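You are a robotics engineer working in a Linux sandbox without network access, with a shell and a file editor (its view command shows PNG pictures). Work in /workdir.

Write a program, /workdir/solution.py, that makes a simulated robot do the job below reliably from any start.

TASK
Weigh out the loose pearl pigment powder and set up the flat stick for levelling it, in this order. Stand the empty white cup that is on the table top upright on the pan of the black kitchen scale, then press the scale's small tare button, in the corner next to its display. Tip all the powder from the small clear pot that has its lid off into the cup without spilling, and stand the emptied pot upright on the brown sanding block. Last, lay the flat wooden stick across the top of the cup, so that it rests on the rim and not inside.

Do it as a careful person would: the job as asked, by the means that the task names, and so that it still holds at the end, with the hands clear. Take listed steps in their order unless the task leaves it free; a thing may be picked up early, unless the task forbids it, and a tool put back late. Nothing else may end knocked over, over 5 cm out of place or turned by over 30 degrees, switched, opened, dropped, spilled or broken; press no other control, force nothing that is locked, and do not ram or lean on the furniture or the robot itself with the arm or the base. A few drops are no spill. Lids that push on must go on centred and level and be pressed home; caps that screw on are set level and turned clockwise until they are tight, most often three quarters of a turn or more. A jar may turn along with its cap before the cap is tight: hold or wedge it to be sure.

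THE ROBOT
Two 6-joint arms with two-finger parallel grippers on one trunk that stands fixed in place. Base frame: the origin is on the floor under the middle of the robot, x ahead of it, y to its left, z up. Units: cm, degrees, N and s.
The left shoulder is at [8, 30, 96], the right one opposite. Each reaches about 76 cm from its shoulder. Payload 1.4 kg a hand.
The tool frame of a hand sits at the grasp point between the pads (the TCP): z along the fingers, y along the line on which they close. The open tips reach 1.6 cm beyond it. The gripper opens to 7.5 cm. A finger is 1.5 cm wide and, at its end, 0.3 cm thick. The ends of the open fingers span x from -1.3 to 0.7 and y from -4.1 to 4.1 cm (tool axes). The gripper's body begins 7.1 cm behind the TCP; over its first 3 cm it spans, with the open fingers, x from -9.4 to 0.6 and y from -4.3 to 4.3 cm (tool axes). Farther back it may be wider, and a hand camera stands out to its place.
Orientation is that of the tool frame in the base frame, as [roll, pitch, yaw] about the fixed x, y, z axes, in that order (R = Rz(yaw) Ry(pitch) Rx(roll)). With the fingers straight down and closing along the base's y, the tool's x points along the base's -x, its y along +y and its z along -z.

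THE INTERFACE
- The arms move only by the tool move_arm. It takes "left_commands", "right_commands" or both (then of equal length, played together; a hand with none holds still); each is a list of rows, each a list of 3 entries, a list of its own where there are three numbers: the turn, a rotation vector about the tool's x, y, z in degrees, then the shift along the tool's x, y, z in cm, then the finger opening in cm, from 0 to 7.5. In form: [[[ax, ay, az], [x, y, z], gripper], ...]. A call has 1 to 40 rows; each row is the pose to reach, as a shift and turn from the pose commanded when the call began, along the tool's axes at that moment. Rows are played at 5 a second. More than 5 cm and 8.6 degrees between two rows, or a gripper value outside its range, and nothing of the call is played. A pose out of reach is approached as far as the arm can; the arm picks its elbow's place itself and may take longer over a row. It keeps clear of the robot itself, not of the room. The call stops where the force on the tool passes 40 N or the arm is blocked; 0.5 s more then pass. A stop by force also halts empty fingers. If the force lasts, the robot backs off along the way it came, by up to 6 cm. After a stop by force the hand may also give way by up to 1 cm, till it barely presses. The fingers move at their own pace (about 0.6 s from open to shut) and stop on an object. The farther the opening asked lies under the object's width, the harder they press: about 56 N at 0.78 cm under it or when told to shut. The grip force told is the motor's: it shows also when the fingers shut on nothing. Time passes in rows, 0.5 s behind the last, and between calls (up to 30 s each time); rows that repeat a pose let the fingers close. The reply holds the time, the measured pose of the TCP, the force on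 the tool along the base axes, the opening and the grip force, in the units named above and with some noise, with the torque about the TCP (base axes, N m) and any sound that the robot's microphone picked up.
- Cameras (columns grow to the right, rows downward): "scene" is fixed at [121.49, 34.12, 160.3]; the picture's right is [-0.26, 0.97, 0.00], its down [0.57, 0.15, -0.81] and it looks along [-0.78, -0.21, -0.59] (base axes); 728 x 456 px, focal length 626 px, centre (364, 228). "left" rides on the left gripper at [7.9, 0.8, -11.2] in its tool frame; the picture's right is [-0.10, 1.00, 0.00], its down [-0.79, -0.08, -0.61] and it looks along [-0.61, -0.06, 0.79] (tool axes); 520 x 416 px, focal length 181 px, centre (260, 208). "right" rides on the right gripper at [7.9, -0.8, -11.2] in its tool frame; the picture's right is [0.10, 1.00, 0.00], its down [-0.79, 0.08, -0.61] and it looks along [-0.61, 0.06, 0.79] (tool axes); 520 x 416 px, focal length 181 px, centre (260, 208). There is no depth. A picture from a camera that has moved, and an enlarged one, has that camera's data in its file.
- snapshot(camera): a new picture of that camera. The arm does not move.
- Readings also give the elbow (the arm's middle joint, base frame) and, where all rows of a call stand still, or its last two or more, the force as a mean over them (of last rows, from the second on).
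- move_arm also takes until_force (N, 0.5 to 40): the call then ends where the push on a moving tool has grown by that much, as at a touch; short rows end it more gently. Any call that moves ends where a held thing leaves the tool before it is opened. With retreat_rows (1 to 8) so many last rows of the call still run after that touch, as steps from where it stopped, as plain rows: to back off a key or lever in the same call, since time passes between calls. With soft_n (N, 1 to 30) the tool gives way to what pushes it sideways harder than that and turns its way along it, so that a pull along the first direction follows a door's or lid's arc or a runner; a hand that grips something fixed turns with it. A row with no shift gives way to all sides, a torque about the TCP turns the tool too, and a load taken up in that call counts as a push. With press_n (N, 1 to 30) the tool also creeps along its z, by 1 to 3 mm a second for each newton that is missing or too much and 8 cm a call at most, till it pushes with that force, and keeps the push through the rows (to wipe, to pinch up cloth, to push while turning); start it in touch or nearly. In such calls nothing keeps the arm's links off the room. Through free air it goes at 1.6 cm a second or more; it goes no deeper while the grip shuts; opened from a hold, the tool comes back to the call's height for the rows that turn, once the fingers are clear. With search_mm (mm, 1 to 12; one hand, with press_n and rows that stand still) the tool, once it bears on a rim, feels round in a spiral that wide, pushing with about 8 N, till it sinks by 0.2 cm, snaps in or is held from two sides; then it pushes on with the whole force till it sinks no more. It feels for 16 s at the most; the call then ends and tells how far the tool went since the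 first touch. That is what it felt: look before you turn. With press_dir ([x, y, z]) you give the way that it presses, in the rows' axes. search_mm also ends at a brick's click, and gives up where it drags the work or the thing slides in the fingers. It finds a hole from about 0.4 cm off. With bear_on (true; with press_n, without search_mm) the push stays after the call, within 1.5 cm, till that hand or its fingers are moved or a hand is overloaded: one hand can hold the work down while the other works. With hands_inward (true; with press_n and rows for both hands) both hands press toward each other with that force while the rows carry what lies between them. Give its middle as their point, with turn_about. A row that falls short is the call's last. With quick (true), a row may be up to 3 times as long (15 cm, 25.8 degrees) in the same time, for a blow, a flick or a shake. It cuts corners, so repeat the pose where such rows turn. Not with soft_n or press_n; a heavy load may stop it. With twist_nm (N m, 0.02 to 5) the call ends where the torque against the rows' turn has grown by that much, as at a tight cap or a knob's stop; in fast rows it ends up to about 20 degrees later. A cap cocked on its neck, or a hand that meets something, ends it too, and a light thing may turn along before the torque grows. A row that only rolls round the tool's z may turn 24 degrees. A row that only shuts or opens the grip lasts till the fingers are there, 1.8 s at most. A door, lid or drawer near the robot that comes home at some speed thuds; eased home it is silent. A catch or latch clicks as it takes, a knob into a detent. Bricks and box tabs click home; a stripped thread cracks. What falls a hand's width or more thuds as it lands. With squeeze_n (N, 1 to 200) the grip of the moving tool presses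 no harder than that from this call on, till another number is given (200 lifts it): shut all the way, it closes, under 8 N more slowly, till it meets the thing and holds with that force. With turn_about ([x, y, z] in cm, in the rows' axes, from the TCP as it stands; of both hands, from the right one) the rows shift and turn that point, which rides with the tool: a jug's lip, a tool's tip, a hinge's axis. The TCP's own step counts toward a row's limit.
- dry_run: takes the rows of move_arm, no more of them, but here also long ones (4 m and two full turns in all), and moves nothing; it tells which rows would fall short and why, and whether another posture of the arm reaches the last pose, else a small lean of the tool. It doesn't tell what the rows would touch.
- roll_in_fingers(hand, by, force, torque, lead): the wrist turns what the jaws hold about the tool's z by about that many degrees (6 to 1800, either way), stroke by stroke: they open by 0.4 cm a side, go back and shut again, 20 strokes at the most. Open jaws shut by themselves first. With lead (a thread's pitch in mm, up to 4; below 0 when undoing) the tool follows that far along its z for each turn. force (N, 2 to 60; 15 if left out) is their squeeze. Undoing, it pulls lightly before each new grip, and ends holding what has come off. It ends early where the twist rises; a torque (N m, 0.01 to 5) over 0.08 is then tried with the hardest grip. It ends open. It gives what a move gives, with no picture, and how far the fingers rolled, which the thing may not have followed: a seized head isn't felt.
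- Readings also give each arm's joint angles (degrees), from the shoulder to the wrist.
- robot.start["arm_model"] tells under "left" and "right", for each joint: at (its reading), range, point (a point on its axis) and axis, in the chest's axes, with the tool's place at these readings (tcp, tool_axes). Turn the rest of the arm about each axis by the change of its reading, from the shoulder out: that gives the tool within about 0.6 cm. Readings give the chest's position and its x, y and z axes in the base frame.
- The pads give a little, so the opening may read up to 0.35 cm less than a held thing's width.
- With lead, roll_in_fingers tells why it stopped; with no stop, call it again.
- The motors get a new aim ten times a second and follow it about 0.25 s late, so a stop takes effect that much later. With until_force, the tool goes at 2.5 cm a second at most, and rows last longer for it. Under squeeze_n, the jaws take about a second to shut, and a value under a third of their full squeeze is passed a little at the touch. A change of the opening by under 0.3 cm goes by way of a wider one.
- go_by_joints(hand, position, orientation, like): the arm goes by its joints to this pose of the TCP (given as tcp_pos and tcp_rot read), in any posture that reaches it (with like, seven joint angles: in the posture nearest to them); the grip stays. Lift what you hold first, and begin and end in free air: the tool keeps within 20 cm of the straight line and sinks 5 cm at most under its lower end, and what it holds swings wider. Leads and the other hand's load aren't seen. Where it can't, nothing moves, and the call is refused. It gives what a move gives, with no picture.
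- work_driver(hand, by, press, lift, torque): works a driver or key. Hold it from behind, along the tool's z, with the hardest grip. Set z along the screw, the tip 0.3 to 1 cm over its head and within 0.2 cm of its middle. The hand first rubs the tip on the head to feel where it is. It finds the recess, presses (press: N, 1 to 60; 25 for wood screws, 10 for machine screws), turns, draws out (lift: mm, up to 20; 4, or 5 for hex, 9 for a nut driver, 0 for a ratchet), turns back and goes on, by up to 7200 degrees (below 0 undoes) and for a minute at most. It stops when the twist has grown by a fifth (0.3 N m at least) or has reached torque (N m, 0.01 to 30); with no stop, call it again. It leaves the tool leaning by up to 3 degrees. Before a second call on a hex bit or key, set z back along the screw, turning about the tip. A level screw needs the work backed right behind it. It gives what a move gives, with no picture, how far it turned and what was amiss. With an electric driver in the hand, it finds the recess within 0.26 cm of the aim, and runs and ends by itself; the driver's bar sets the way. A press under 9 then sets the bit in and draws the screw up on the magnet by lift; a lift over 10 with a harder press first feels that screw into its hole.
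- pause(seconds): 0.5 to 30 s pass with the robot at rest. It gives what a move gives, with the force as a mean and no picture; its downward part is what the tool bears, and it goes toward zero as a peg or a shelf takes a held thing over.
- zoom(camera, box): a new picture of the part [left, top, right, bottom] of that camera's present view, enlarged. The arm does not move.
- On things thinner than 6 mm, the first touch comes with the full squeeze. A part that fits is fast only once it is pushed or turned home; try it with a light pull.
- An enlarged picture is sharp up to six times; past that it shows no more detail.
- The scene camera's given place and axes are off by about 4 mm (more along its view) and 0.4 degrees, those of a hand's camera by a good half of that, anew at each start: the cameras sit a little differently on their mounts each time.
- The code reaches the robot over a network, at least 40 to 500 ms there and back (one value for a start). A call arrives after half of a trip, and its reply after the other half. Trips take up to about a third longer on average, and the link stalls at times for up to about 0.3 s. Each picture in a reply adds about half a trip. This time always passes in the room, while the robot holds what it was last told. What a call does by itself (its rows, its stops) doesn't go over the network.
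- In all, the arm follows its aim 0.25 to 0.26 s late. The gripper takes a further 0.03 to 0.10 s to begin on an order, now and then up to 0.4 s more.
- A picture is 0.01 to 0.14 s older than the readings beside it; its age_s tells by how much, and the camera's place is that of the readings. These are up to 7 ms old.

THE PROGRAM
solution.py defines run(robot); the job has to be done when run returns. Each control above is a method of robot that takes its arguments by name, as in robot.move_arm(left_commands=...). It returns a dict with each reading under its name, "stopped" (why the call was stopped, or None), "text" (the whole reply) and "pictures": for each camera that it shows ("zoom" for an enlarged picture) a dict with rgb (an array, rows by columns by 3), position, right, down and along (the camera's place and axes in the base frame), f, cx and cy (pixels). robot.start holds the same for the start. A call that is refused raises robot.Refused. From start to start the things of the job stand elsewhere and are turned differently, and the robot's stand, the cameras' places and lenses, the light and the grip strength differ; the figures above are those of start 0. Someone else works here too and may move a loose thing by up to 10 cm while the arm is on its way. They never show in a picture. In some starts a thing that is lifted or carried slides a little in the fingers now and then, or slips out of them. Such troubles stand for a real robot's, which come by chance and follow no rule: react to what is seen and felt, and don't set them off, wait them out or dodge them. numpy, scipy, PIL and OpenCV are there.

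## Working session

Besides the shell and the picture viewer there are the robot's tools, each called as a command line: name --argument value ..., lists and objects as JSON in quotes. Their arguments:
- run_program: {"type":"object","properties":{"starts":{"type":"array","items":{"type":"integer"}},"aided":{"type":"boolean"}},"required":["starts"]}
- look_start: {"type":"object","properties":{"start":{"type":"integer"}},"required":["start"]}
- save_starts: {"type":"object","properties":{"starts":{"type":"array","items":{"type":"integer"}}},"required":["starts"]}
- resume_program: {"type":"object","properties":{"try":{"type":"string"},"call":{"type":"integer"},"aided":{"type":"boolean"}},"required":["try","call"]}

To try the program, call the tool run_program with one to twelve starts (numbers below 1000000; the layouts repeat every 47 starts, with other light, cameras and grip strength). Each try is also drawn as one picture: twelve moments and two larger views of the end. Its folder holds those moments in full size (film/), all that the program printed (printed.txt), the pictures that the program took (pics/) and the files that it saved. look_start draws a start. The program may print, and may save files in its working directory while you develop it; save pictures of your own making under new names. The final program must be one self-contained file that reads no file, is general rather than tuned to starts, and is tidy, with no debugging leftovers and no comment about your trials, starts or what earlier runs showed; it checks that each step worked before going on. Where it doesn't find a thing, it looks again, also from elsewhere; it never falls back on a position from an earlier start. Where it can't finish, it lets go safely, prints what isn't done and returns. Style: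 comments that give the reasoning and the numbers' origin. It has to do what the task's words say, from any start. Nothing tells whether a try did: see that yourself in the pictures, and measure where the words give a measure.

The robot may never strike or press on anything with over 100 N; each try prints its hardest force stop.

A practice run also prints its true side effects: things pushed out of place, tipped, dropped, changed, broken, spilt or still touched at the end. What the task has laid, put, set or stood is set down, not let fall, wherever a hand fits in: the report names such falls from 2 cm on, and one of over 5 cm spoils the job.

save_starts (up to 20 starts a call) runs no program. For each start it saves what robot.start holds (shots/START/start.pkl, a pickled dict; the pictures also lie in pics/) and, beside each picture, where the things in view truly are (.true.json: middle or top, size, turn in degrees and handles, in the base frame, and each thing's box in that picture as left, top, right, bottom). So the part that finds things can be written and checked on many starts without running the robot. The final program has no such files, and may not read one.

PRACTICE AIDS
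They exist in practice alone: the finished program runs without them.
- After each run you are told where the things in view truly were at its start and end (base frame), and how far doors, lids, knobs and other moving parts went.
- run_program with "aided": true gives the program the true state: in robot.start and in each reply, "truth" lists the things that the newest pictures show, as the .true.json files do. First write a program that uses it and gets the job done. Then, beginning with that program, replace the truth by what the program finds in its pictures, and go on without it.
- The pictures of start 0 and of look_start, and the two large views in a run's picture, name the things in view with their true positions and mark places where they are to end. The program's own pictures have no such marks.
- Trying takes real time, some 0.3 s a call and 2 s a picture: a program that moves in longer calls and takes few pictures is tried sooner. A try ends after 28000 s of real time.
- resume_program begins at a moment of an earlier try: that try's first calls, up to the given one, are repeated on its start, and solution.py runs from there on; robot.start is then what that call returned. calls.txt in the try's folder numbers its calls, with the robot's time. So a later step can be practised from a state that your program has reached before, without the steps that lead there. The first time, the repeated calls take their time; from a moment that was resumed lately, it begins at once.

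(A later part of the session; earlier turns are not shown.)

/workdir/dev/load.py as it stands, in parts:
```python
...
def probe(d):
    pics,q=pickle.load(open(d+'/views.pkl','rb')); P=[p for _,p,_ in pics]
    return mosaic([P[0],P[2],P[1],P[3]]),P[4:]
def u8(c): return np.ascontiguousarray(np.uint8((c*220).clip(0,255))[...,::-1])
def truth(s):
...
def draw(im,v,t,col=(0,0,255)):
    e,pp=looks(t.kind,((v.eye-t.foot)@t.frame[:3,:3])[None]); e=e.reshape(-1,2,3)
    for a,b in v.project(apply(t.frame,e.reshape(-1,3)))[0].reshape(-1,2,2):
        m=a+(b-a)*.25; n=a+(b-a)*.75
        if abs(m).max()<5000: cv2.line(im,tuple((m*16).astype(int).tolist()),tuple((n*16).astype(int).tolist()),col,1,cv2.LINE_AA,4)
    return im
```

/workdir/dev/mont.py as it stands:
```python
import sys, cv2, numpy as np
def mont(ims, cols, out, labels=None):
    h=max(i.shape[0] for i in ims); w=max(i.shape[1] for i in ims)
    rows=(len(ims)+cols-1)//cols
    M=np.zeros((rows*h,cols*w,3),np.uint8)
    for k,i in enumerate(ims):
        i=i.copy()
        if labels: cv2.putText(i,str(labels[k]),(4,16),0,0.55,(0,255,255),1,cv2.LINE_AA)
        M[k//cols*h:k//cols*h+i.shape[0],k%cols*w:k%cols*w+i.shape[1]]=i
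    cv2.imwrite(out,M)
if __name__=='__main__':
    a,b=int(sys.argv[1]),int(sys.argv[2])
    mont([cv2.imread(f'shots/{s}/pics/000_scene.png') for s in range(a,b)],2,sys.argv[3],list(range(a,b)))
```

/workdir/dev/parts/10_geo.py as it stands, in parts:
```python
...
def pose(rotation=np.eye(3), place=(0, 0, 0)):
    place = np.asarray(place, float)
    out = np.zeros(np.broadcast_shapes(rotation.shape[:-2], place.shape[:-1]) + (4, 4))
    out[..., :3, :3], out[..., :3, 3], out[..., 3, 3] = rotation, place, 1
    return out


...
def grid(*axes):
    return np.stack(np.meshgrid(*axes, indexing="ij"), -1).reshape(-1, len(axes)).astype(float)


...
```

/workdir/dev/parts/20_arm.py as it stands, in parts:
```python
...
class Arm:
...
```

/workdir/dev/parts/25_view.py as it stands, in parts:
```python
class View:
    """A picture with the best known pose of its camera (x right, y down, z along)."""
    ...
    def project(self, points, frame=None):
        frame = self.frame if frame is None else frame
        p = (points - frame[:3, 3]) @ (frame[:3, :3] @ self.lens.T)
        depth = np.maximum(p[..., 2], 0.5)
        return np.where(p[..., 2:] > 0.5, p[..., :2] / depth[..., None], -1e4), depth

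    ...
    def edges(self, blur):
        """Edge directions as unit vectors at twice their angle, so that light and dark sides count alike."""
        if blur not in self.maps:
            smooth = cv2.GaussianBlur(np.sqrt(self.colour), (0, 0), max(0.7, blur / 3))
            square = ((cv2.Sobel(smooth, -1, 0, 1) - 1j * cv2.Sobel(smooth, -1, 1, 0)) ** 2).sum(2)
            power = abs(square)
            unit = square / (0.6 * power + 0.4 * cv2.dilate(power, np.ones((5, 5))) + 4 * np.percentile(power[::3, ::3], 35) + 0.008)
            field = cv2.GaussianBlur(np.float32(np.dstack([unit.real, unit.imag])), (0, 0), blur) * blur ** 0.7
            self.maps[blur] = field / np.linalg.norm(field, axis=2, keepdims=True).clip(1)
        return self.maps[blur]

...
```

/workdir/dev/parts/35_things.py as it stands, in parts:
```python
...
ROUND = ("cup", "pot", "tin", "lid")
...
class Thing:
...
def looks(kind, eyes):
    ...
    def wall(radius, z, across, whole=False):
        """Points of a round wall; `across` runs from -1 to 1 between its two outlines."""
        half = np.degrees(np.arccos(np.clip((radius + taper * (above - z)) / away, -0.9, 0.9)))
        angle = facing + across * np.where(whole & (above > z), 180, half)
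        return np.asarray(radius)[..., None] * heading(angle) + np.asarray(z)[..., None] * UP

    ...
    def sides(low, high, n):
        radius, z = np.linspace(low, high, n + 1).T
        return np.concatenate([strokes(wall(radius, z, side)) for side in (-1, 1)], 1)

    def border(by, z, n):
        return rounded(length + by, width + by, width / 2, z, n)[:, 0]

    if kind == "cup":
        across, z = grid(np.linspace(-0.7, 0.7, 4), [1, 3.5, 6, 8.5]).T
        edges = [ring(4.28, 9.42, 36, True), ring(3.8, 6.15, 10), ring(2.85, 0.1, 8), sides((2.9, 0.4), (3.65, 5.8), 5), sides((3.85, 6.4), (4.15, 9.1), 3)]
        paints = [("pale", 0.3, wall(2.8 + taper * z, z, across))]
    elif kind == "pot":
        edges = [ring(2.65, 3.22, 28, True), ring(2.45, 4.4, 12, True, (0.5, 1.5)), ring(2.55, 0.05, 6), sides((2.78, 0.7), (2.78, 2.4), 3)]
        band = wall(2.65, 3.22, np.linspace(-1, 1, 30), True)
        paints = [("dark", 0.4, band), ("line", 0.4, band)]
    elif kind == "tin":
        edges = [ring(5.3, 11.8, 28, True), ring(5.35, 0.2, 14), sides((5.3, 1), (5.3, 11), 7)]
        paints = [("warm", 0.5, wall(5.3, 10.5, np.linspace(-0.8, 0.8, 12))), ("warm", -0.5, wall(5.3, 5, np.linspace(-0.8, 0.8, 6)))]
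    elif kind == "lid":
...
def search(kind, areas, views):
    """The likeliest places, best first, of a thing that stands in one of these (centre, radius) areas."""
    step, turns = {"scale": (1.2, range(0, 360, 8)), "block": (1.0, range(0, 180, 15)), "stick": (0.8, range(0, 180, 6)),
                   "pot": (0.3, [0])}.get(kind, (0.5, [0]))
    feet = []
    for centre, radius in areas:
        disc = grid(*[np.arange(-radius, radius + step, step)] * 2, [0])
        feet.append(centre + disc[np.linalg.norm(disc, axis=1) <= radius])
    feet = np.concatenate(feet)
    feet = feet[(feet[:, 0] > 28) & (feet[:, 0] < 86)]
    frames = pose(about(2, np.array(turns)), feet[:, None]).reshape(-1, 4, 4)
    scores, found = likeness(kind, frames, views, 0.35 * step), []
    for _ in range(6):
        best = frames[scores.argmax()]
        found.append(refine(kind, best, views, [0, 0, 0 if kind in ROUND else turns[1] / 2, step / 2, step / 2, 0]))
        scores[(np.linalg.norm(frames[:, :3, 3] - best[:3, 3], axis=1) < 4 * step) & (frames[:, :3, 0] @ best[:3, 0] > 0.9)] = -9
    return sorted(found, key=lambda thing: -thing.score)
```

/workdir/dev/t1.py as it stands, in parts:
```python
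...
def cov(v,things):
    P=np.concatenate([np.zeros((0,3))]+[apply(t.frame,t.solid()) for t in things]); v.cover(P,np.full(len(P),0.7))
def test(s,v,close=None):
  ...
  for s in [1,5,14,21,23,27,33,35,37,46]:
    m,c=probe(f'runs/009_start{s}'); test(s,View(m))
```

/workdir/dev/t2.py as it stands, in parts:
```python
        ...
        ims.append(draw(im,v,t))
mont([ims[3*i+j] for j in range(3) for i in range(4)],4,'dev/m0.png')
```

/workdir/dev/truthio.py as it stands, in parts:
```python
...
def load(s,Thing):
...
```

```bash
cd /workdir && cat > dev/t3.py <<'E'
__name__='x'; exec(open('/workdir/dev/t1.py').read())
for s in [x for x in range(59) if x!=39][int(sys.argv[1])::2]:
    st=pickle.load(open(f'shots/{s}/start.pkl','rb')); test(s,View(st['pictures']['scene']))
E
(OMP_NUM_THREADS=1 python3 dev/t3.py 0 > /tmp/a0.txt & OMP_NUM_THREADS=1 python3 dev/t3.py 1 > /tmp/a1.txt; wait); cat /tmp/a0.txt /tmp/a1.txt | grep -E '!!|none'; cat /tmp/a0.txt /tmp/a1.txt | wc -l
```

```text
2  tin 0.33/0.06 tin 0.26/0.06 cup !!0.27/0.45 scale 0.39/0.22 stick 0.36/0.09 pot 0.10/-0.19 block 0.50/0.13 lid 0.52/-9.00
4  tin 0.26/0.07 tin 0.24/0.07 cup !!0.28/0.40 scale 0.26/0.10 stick 0.36/0.06 pot -0.24/-0.31 block !!-9.00/-0.00 lid 0.42/-9.00
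8  tin 0.38/0.07 tin 0.35/0.07 cup 0.34/0.28 scale 0.23/0.01 stick 0.29/0.12 pot !!-0.18/-0.14 block 0.46/0.16 lid 0.47/-9.00
10  tin 0.36/0.21 tin !!0.13/0.21 cup 0.27/0.17 scale 0.37/0.25 stick !!-9.00/0.19 pot -0.00/-0.23 block 0.47/0.07 lid 0.43/-9.00
12  tin 0.35/0.06 tin 0.30/0.06 cup !!0.26/0.41 scale 0.31/0.13 stick 0.28/-0.00 pot -0.00/-0.23 block 0.44/0.09 lid 0.40/-9.00
16  tin 0.34/0.08 tin 0.28/0.07 cup 0.32/0.29 scale !!0.12/0.25 stick 0.40/0.12 pot 0.16/-0.31 block 0.42/0.21 lid 0.31/-9.00
20  tin 0.33/-0.03 tin 0.24/-0.03 cup 0.29/0.19 scale 0.41/0.15 stick 0.43/0.18 pot 0.01/-0.16 block 0.48/0.25 lid none
22  tin 0.37/0.12 tin 0.30/0.12 cup 0.30/0.23 scale 0.43/0.21 stick 0.26/-0.05 pot -0.03/-0.27 block 0.47/0.03 lid none
26  tin 0.34/0.08 tin 0.24/0.08 cup 0.32/0.24 scale 0.03/0.00 stick 0.37/0.11 pot 0.17/-0.28 block 0.34/0.09 lid none
32  tin 0.31/0.08 tin 0.24/0.14 cup !!0.29/0.32 scale 0.49/0.13 stick 0.48/0.13 pot -0.07/-9.00 block 0.52/0.10 lid 0.48/-9.00
34  tin 0.44/0.11 tin 0.36/0.11 cup 0.33/0.27 scale 0.49/0.18 stick 0.29/0.02 pot !!-0.21/-0.19 block 0.47/0.07 lid 0.44/-9.00
36  tin 0.36/0.05 tin 0.33/0.05 cup 0.29/0.26 scale 0.28/0.15 stick 0.42/0.10 pot -0.01/-0.28 block 0.52/0.27 lid none
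38  tin 0.34/0.14 tin 0.34/0.14 cup 0.32/0.30 scale 0.24/0.12 stick 0.29/0.06 pot 0.15/-0.32 block 0.44/0.17 lid none
41  tin 0.34/0.09 tin 0.33/0.09 cup 0.34/0.27 scale 0.50/0.17 stick 0.29/0.00 pot -0.10/-0.32 block 0.37/0.08 lid none
43  tin 0.37/0.06 tin !!-9.00/0.06 cup 0.30/0.19 scale 0.53/0.16 stick !!-9.00/-0.05 pot -0.10/-0.28 block 0.55/0.16 lid 0.51/-9.00
47  tin 0.31/0.04 tin 0.31/0.07 cup 0.30/0.23 scale 0.15/0.01 stick 0.38/0.19 pot 0.18/-0.41 block 0.49/0.02 lid none
49  tin 0.23/0.05 tin 0.22/0.05 cup !!-9.00/0.40 scale 0.38/0.30 stick 0.28/0.13 pot !!-0.23/-0.22 block 0.51/0.03 lid 0.40/-9.00
55  tin 0.34/0.20 tin !!-9.00/0.20 cup 0.34/0.29 scale 0.44/0.09 stick !!-9.00/-0.00 pot 0.08/-0.30 block 0.50/0.22 lid 0.46/-9.00
1  tin 0.30/0.10 tin 0.21/0.10 cup 0.27/0.23 scale 0.47/0.14 stick 0.45/0.12 pot -0.22/-0.35 block !!0.14/0.29 lid none
3  tin 0.34/0.18 tin !!-9.00/0.18 cup 0.33/0.28 scale 0.53/0.18 stick !!-9.00/0.00 pot -0.10/-0.26 block 0.51/0.14 lid 0.48/-9.00
7  tin 0.31/0.05 tin 0.27/0.05 cup !!0.28/0.28 scale 0.23/0.20 stick 0.38/0.04 pot 0.20/-0.23 block 0.44/0.02 lid 0.28/-9.00
11  tin 0.41/0.07 tin 0.39/0.07 cup !!0.29/0.37 scale 0.42/0.18 stick 0.37/0.07 pot 0.01/-0.14 block 0.54/0.10 lid 0.52/-9.00
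17  tin 0.35/0.06 tin 0.31/0.06 cup !!0.28/0.35 scale 0.40/0.14 stick 0.43/0.13 pot 0.04/-0.28 block 0.35/0.02 lid 0.49/-9.00
19  tin 0.39/0.05 tin 0.29/0.03 cup !!0.31/0.33 scale 0.43/0.17 stick 0.15/-0.09 pot !!-0.12/-0.08 block 0.36/0.28 lid 0.34/-9.00
21  tin 0.35/0.07 tin 0.31/0.07 cup 0.27/0.21 scale 0.48/0.31 stick 0.27/0.03 pot -0.03/-0.17 block 0.49/0.25 lid none
23  tin 0.31/0.08 tin 0.30/0.08 cup 0.30/0.21 scale 0.40/0.28 stick 0.13/-0.07 pot -0.02/-0.24 block 0.47/0.09 lid none
25  tin 0.25/0.02 tin 0.20/0.06 cup !!0.31/0.35 scale 0.46/0.18 stick 0.45/0.16 pot 0.15/-0.24 block 0.54/-0.00 lid 0.50/-9.00
27  tin 0.34/0.08 tin 0.33/0.08 cup !!0.30/0.34 scale 0.33/0.26 stick 0.39/0.06 pot -0.02/-0.15 block 0.53/0.03 lid none
29  tin 0.24/0.06 tin 0.15/0.06 cup !!-9.00/0.35 scale 0.45/0.14 stick 0.42/0.10 pot 0.20/-0.22 block 0.51/-9.00 lid 0.50/-9.00
31  tin 0.39/0.06 tin 0.34/0.06 cup !!0.30/0.39 scale 0.47/0.18 stick 0.41/0.10 pot -0.04/-0.29 block 0.50/0.07 lid 0.34/-9.00
42  tin 0.30/0.10 tin 0.18/0.10 cup !!0.33/0.37 scale 0.56/0.21 stick 0.53/0.14 pot -0.15/-0.18 block 0.49/0.01 lid 0.53/-9.00
44  tin 0.36/0.08 tin 0.24/0.17 cup 0.37/0.23 scale !!0.17/0.20 stick 0.45/0.10 pot 0.12/-0.17 block 0.51/0.08 lid 0.47/-9.00
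46  tin 0.27/0.09 tin 0.26/0.09 cup !!0.30/0.32 scale 0.25/0.17 stick 0.33/-0.02 pot -0.07/-0.21 block 0.51/0.03 lid 0.38/-9.00
48  tin 0.38/0.06 tin 0.30/0.06 cup 0.33/0.18 scale 0.31/0.24 stick 0.48/0.11 pot 0.07/-0.16 block 0.38/0.30 lid none
56  tin 0.30/0.11 tin 0.29/0.11 cup 0.32/0.31 scale !!0.20/0.21 stick 0.42/0.08 pot 0.00/-0.39 block 0.45/0.35 lid none
58  tin 0.28/0.07 tin 0.27/0.07 cup 0.31/0.26 scale 0.29/0.03 stick 0.32/0.08 pot -0.05/-0.27 block 0.53/0.05 lid none
58
```

```bash
cd /workdir && cat > dev/t4.py <<'E'
__name__='x'; exec(open('/workdir/dev/t1.py').read())
ims=[]
def one(s,v,z):
    T=truth(s); known=[Thing('tin',pose(place=T[n][0])) for n in('tinL','tinR')]; cov(v,known)
    F=search('cup',[(np.array([55,0,90.]),75)],[v]); im=cv2.resize(u8(v.colour),(728,456),interpolation=cv2.INTER_AREA); v.lens=np.diag([z,z,1])@v.lens
    for t in F[:3]:
        draw(im,v,t); cv2.putText(im,'%.2f'%t.score,tuple(v.project(t.foot)[0].astype(int).tolist()),0,.6,(255,0,0),2)
    ims.append(im)
for s in [2,29,11,42]: one(s,View(pickle.load(open(f'shots/{s}/start.pkl','rb'))['pictures']['scene']),1)
for s in [27,46]: one(s,View(probe(f'runs/009_start{s}')[0]),.5)
mont(ims,2,'dev/m0.png')
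E
python3 dev/t4.py
```

```text
(no output)
```

View /workdir/dev/m0.png

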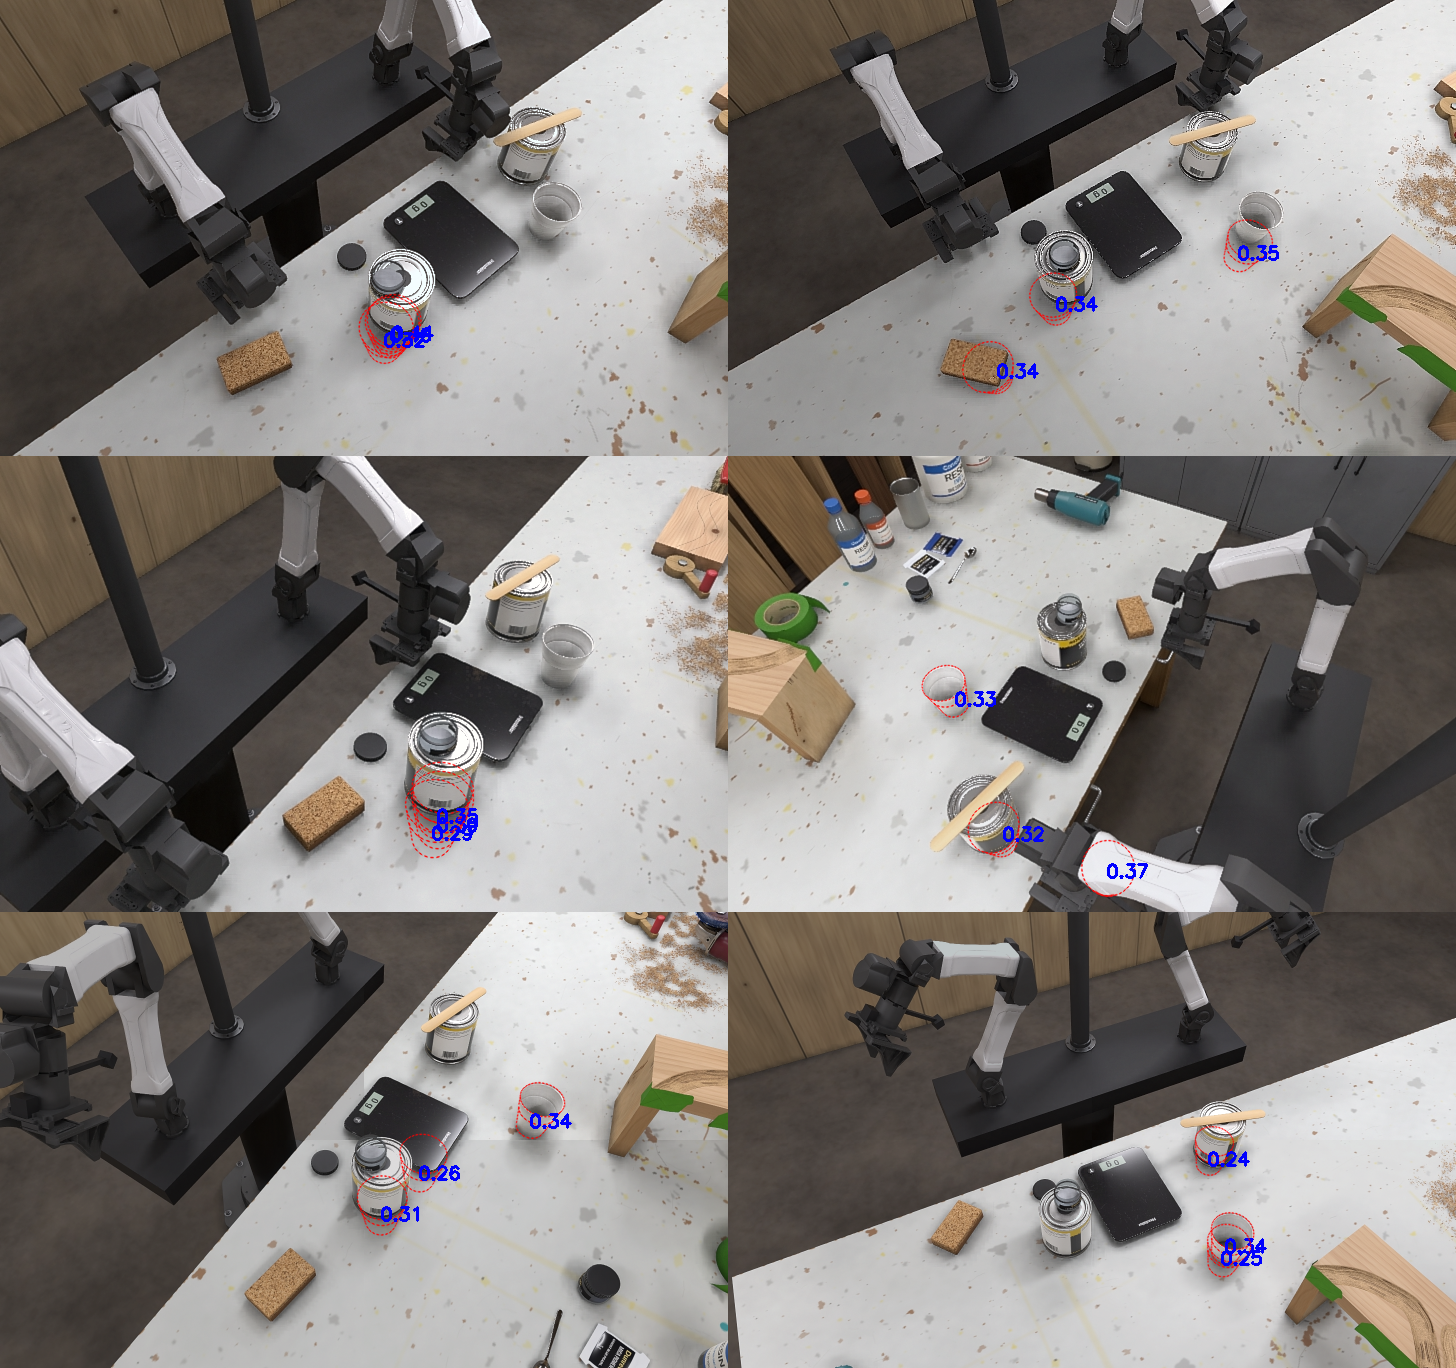

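```bash
cd /workdir && python3 - <<'E'
p='dev/parts/25_view.py'; s=open(p).read()
a=s.index('            smooth = cv2.GaussianBlur(np.sqrt'); b=s.index('            field = cv2.Gauss')
s=s[:a]+'''            sigma = max(0.7, blur / 4)
            smooth = [cv2.GaussianBlur(np.sqrt(self.colour), (0, 0), s) for s in (sigma, 3 * sigma + 1)]
            square, soft = (((cv2.Sobel(s, -1, 0, 1) - 1j * cv2.Sobel(s, -1, 1, 0)) ** 2).sum(2) for s in smooth)
            power = abs(square)
            sharp = (power - 1.5 * abs(soft)).clip(0)
            grain = 3 * np.percentile(power[::3, ::3], 35) + 0.002
            unit = square / (power + 1e-9) * sharp / (0.7 * sharp + 0.3 * cv2.dilate(sharp, np.ones((3, 3))) + grain)
'''+s[b:]
open(p,'w').write(s)
p='dev/parts/35_things.py'; s=open(p).read()
s=s.replace('''grid(np.linspace(-0.7, 0.7, 4), [1, 3.5, 6, 8.5]).T''','''grid(np.linspace(-0.7, 0.7, 5), [2, 4, 6, 8.5]).T''')
s=s.replace('''[("pale", 0.3, wall(2.8 + taper * z, z, across))]''','''[("pale", 0.4, wall(2.8 + taper * z, z, across)), ("pale", 0.3, wall(3.6, 9.0, np.linspace(-1, 1, 16), True))]''')
s=s.replace('range(0, 360, 8)','range(-88, 89, 8)').replace('(0, 0, 0 if kind in ROUND else turns[1] / 2','').replace('turns[1] / 2','np.diff(turns)[0] / 2')
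open(p,'w').write(s)
E
python3 dev/t1.py
(OMP_NUM_THREADS=1 python3 dev/t3.py 0 > /tmp/a0.txt & OMP_NUM_THREADS=1 python3 dev/t3.py 1 > /tmp/a1.txt; wait); cat /tmp/a0.txt /tmp/a1.txt | grep -E '!!'
```

```text
1  tin 0.43/0.10 tin 0.36/0.10 cup 0.46/0.19 scale 0.45/-0.02 stick 0.54/0.30 pot 0.30/-0.11 block 0.49/-9.00 lid 0.54/-9.00
5  tin 0.42/0.08 tin 0.33/0.12 cup 0.45/0.10 scale 0.38/0.05 stick 0.52/0.19 pot 0.19/-0.05 block 0.34/0.22 lid 0.43/-9.00
14  tin 0.46/0.03 tin 0.42/0.02 cup 0.48/0.19 scale 0.54/-0.01 stick 0.49/0.06 pot 0.28/-0.33 block 0.37/0.16 lid 0.48/-9.00
21  tin 0.44/0.08 tin 0.43/0.08 cup 0.37/0.13 scale 0.47/0.08 stick 0.41/0.18 pot 0.33/-0.15 block 0.35/0.09 lid 0.54/-9.00
23  tin 0.37/0.10 tin 0.32/0.10 cup 0.37/0.13 scale 0.46/0.05 stick 0.36/-0.02 pot 0.30/-0.10 block 0.42/-0.06 lid 0.54/-9.00
27  tin 0.46/0.06 tin 0.38/0.06 cup 0.40/0.17 scale 0.34/0.17 stick 0.50/0.15 pot 0.12/-0.26 block 0.45/0.07 lid 0.55/-9.00
33  tin 0.47/0.19 tin 0.46/0.19 cup 0.45/0.13 scale 0.55/-0.01 stick 0.59/0.20 pot 0.36/-9.00 block 0.52/-9.00 lid 0.48/-9.00
35  tin 0.49/0.07 tin 0.24/0.07 cup 0.47/0.17 scale 0.27/0.10 stick 0.50/0.26 pot 0.35/-0.12 block 0.38/0.16 lid 0.48/-9.00
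37  tin 0.42/0.06 tin 0.42/0.09 cup 0.62/0.08 scale 0.41/-0.07 stick 0.37/0.20 pot 0.25/-0.07 block 0.44/0.25 lid 0.53/-9.00
46  tin 0.44/0.07 tin 0.37/0.07 cup 0.35/0.16 scale 0.28/0.08 stick 0.50/0.19 pot 0.28/-0.28 block 0.41/-9.00 lid 0.41/-9.00
8  tin 0.45/0.07 tin 0.39/0.07 cup 0.36/0.20 scale 0.25/0.00 stick 0.34/0.16 pot !!-0.18/-0.12 block 0.51/0.15 lid 0.52/-9.00
10  tin 0.40/0.21 tin !!0.17/0.21 cup 0.32/0.13 scale 0.39/-0.00 stick !!-9.00/0.20 pot 0.07/-0.20 block 0.49/0.08 lid 0.44/-9.00
43  tin 0.39/0.07 tin !!-9.00/0.07 cup 0.31/0.12 scale 0.52/0.12 stick !!-9.00/0.10 pot -0.05/-0.28 block 0.57/0.15 lid 0.52/-9.00
55  tin 0.37/0.20 tin !!-9.00/0.20 cup 0.43/0.23 scale 0.46/-0.02 stick !!-9.00/0.00 pot 0.15/-0.30 block 0.53/0.25 lid 0.48/-9.00
1  tin 0.34/0.11 tin 0.25/0.11 cup 0.31/0.15 scale 0.47/-0.00 stick 0.49/0.14 pot -0.20/-0.37 block !!0.12/0.29 lid none
3  tin 0.37/0.16 tin !!-9.00/0.14 cup 0.40/0.23 scale 0.53/-0.03 stick !!-9.00/-0.03 pot -0.05/-0.19 block 0.54/0.15 lid 0.50/-9.00
19  tin 0.45/0.05 tin 0.32/0.05 cup 0.33/0.23 scale 0.44/0.14 stick 0.17/-0.07 pot !!-0.12/-0.08 block 0.39/0.29 lid 0.37/-9.00
```

```bash
cd /workdir && grep -vE '^(route|no match|cal|   )' runs/008_start7/log.txt | cut -c1-420 | tail -48; python3 - <<'E'
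exec(open('/workdir/dev/load.py').read())
st=pickle.load(open('shots/7/start.pkl','rb'))
class R: start=st
a=Arm(R,'left'); print(a.low,a.high,a.points,a.axes, list(st.keys()))
E
```

```text
  settle 1 [-0.   -0.05 -0.5 ]
  settle 2 [-0.04  0.01 -0.19]
  settle 0 [0.06 0.05 0.74]
  settle 1 [ 0.1  -0.06 -0.27]
  settle 2 [-0.02  0.01  0.09]
gap 0.5
  truth cup [68.7, 20.6, 94.8] [89.9, 99.7] 82.0 tilt 2
  truth cup [67.9, 21.1, 97.3] [92.2, 102.4] 83.0 tilt 3
  truth cup [53.1, 3.3, 96.7] [91.6, 101.7] 71.0 tilt 4
  settle 0 [0.11 0.03 0.63]
  settle 1 [ 0.03 -0.08  0.53]
  settle 2 [0.08 0.02 0.45]
  settle 3 [ 0.24 -0.23  0.38]
  truth cup [53.7, 2.9, 96.6] [91.7, 101.6] 71.0 tilt 3
  truth cup [52.1, 3.4, 96.5] [91.8, 101.3] 67.0 tilt 0
plan 1.0 left of 2
  settle 0 [-0.13  0.15 -0.35]
  settle 1 [-0.15  0.   -0.27]
  settle 2 [ 0.09 -0.21  0.39]
  settle 3 [0.19 0.05 0.48]
pressed [-0.04 -0.11 -0.09] [4.1, -4.4, 2.7] -20.84, 119.87]
left joints allow a turn about the tool's z of: [120.0, -110.0]
chest position: [-0.01, -0.0, 96.01]
chest axes: [[1.0, 0.0, 0.0001], [0.0, 1.0, 0.0], [-0.0001, 0.0, 1.0]]
heard: click
plan 3.6543137345216268 left of 2
pour [ 0.02 45.    0.    3.  ]
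  settle 0 [-0.35 -0.08  0.03]
  settle 1 [ 0.09  0.05 -0.04]
  settle 0 [-0.06 -0.11 -0.05]
  settle 1 [ 0.08  0.1  -0.  ]
  settle 2 [-0.03 -0.06 -0.02]
gap 5.3
  truth pot [53.2, -13.7, 104.0] [101.8, 106.2] -22.0 tilt 0
  truth lid [96.0, -18.5, 94.2] [93.6, 94.7] -90.0 tilt 0
  truth pot [49.7, 0.7, 106.2] [102.2, 110.2] 15.0 tilt 39
  truth lid [42.0, -13.9, 90.5] [90.0, 91.1] -90.0 tilt 0
  truth pot [50.1, 1.1, 106.2] [102.0, 110.4] -6.0 tilt 69
  truth pot [50.3, 1.2, 106.5] [102.5, 110.5] -22.0 tilt 80
  truth pot [50.6, 1.7, 107.3] [103.6, 111.0] -44.0 tilt 89
  truth pot [51.1, 1.9, 107.3] [103.4, 111.3] -67.0 tilt 100
  truth pot [51.4, 2.2, 107.6] [103.5, 111.8] -84.0 tilt 110
  truth pot [51.8, 2.6, 107.9] [103.7, 112.2] -94.0 tilt 120
  truth pot [52.4, 3.1, 107.8] [103.6, 112.0] -101.0 tilt 130
  truth pot [52.7, 3.5, 107.5] [103.5, 111.5] -107.0 tilt 140
  settle 0 [-0.11 -0.14 -0.06]
  settle 1 [ 0.03  0.04 -0.02]
  truth pot [53.2, -13.7, 104.0] [101.8, 106.2] -22.0 tilt 0
[-148.  -88.    2.  -88.    2. -118.] [173. 118. 175.  88. 178. 118.] [[  5.99  30.    91.92]
 [  7.99  30.    96.01]
 [  7.99  29.99 122.41]
 [  1.99  29.99 146.91]
 [ -1.96  30.   154.3 ]
 [  2.    30.   157.84]] [[ 0.  0. -1.]
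 [-0.  1.  0.]
 [-0.  1.  0.]
 [-0.  1.  0.]
 [-1. -0.  0.]
 [-0.  0. -1.]] ['stopped', 'text', 'clock', 'left_tcp_pos', 'left_tcp_rot', 'left_wrist_force', 'left_ft_torque', 'left_finger_gap', 'left_finger_force', 'left_joint angles', 'left_elbow', 'right_tcp_pos', 'right_tcp_rot', 'right_wrist_force', 'right_ft_torque', 'right_finger_gap', 'right_finger_force', 'right_joint angles', 'right_elbow', 'chest position', 'chest axes', 'pictures', 'arm_model']
```

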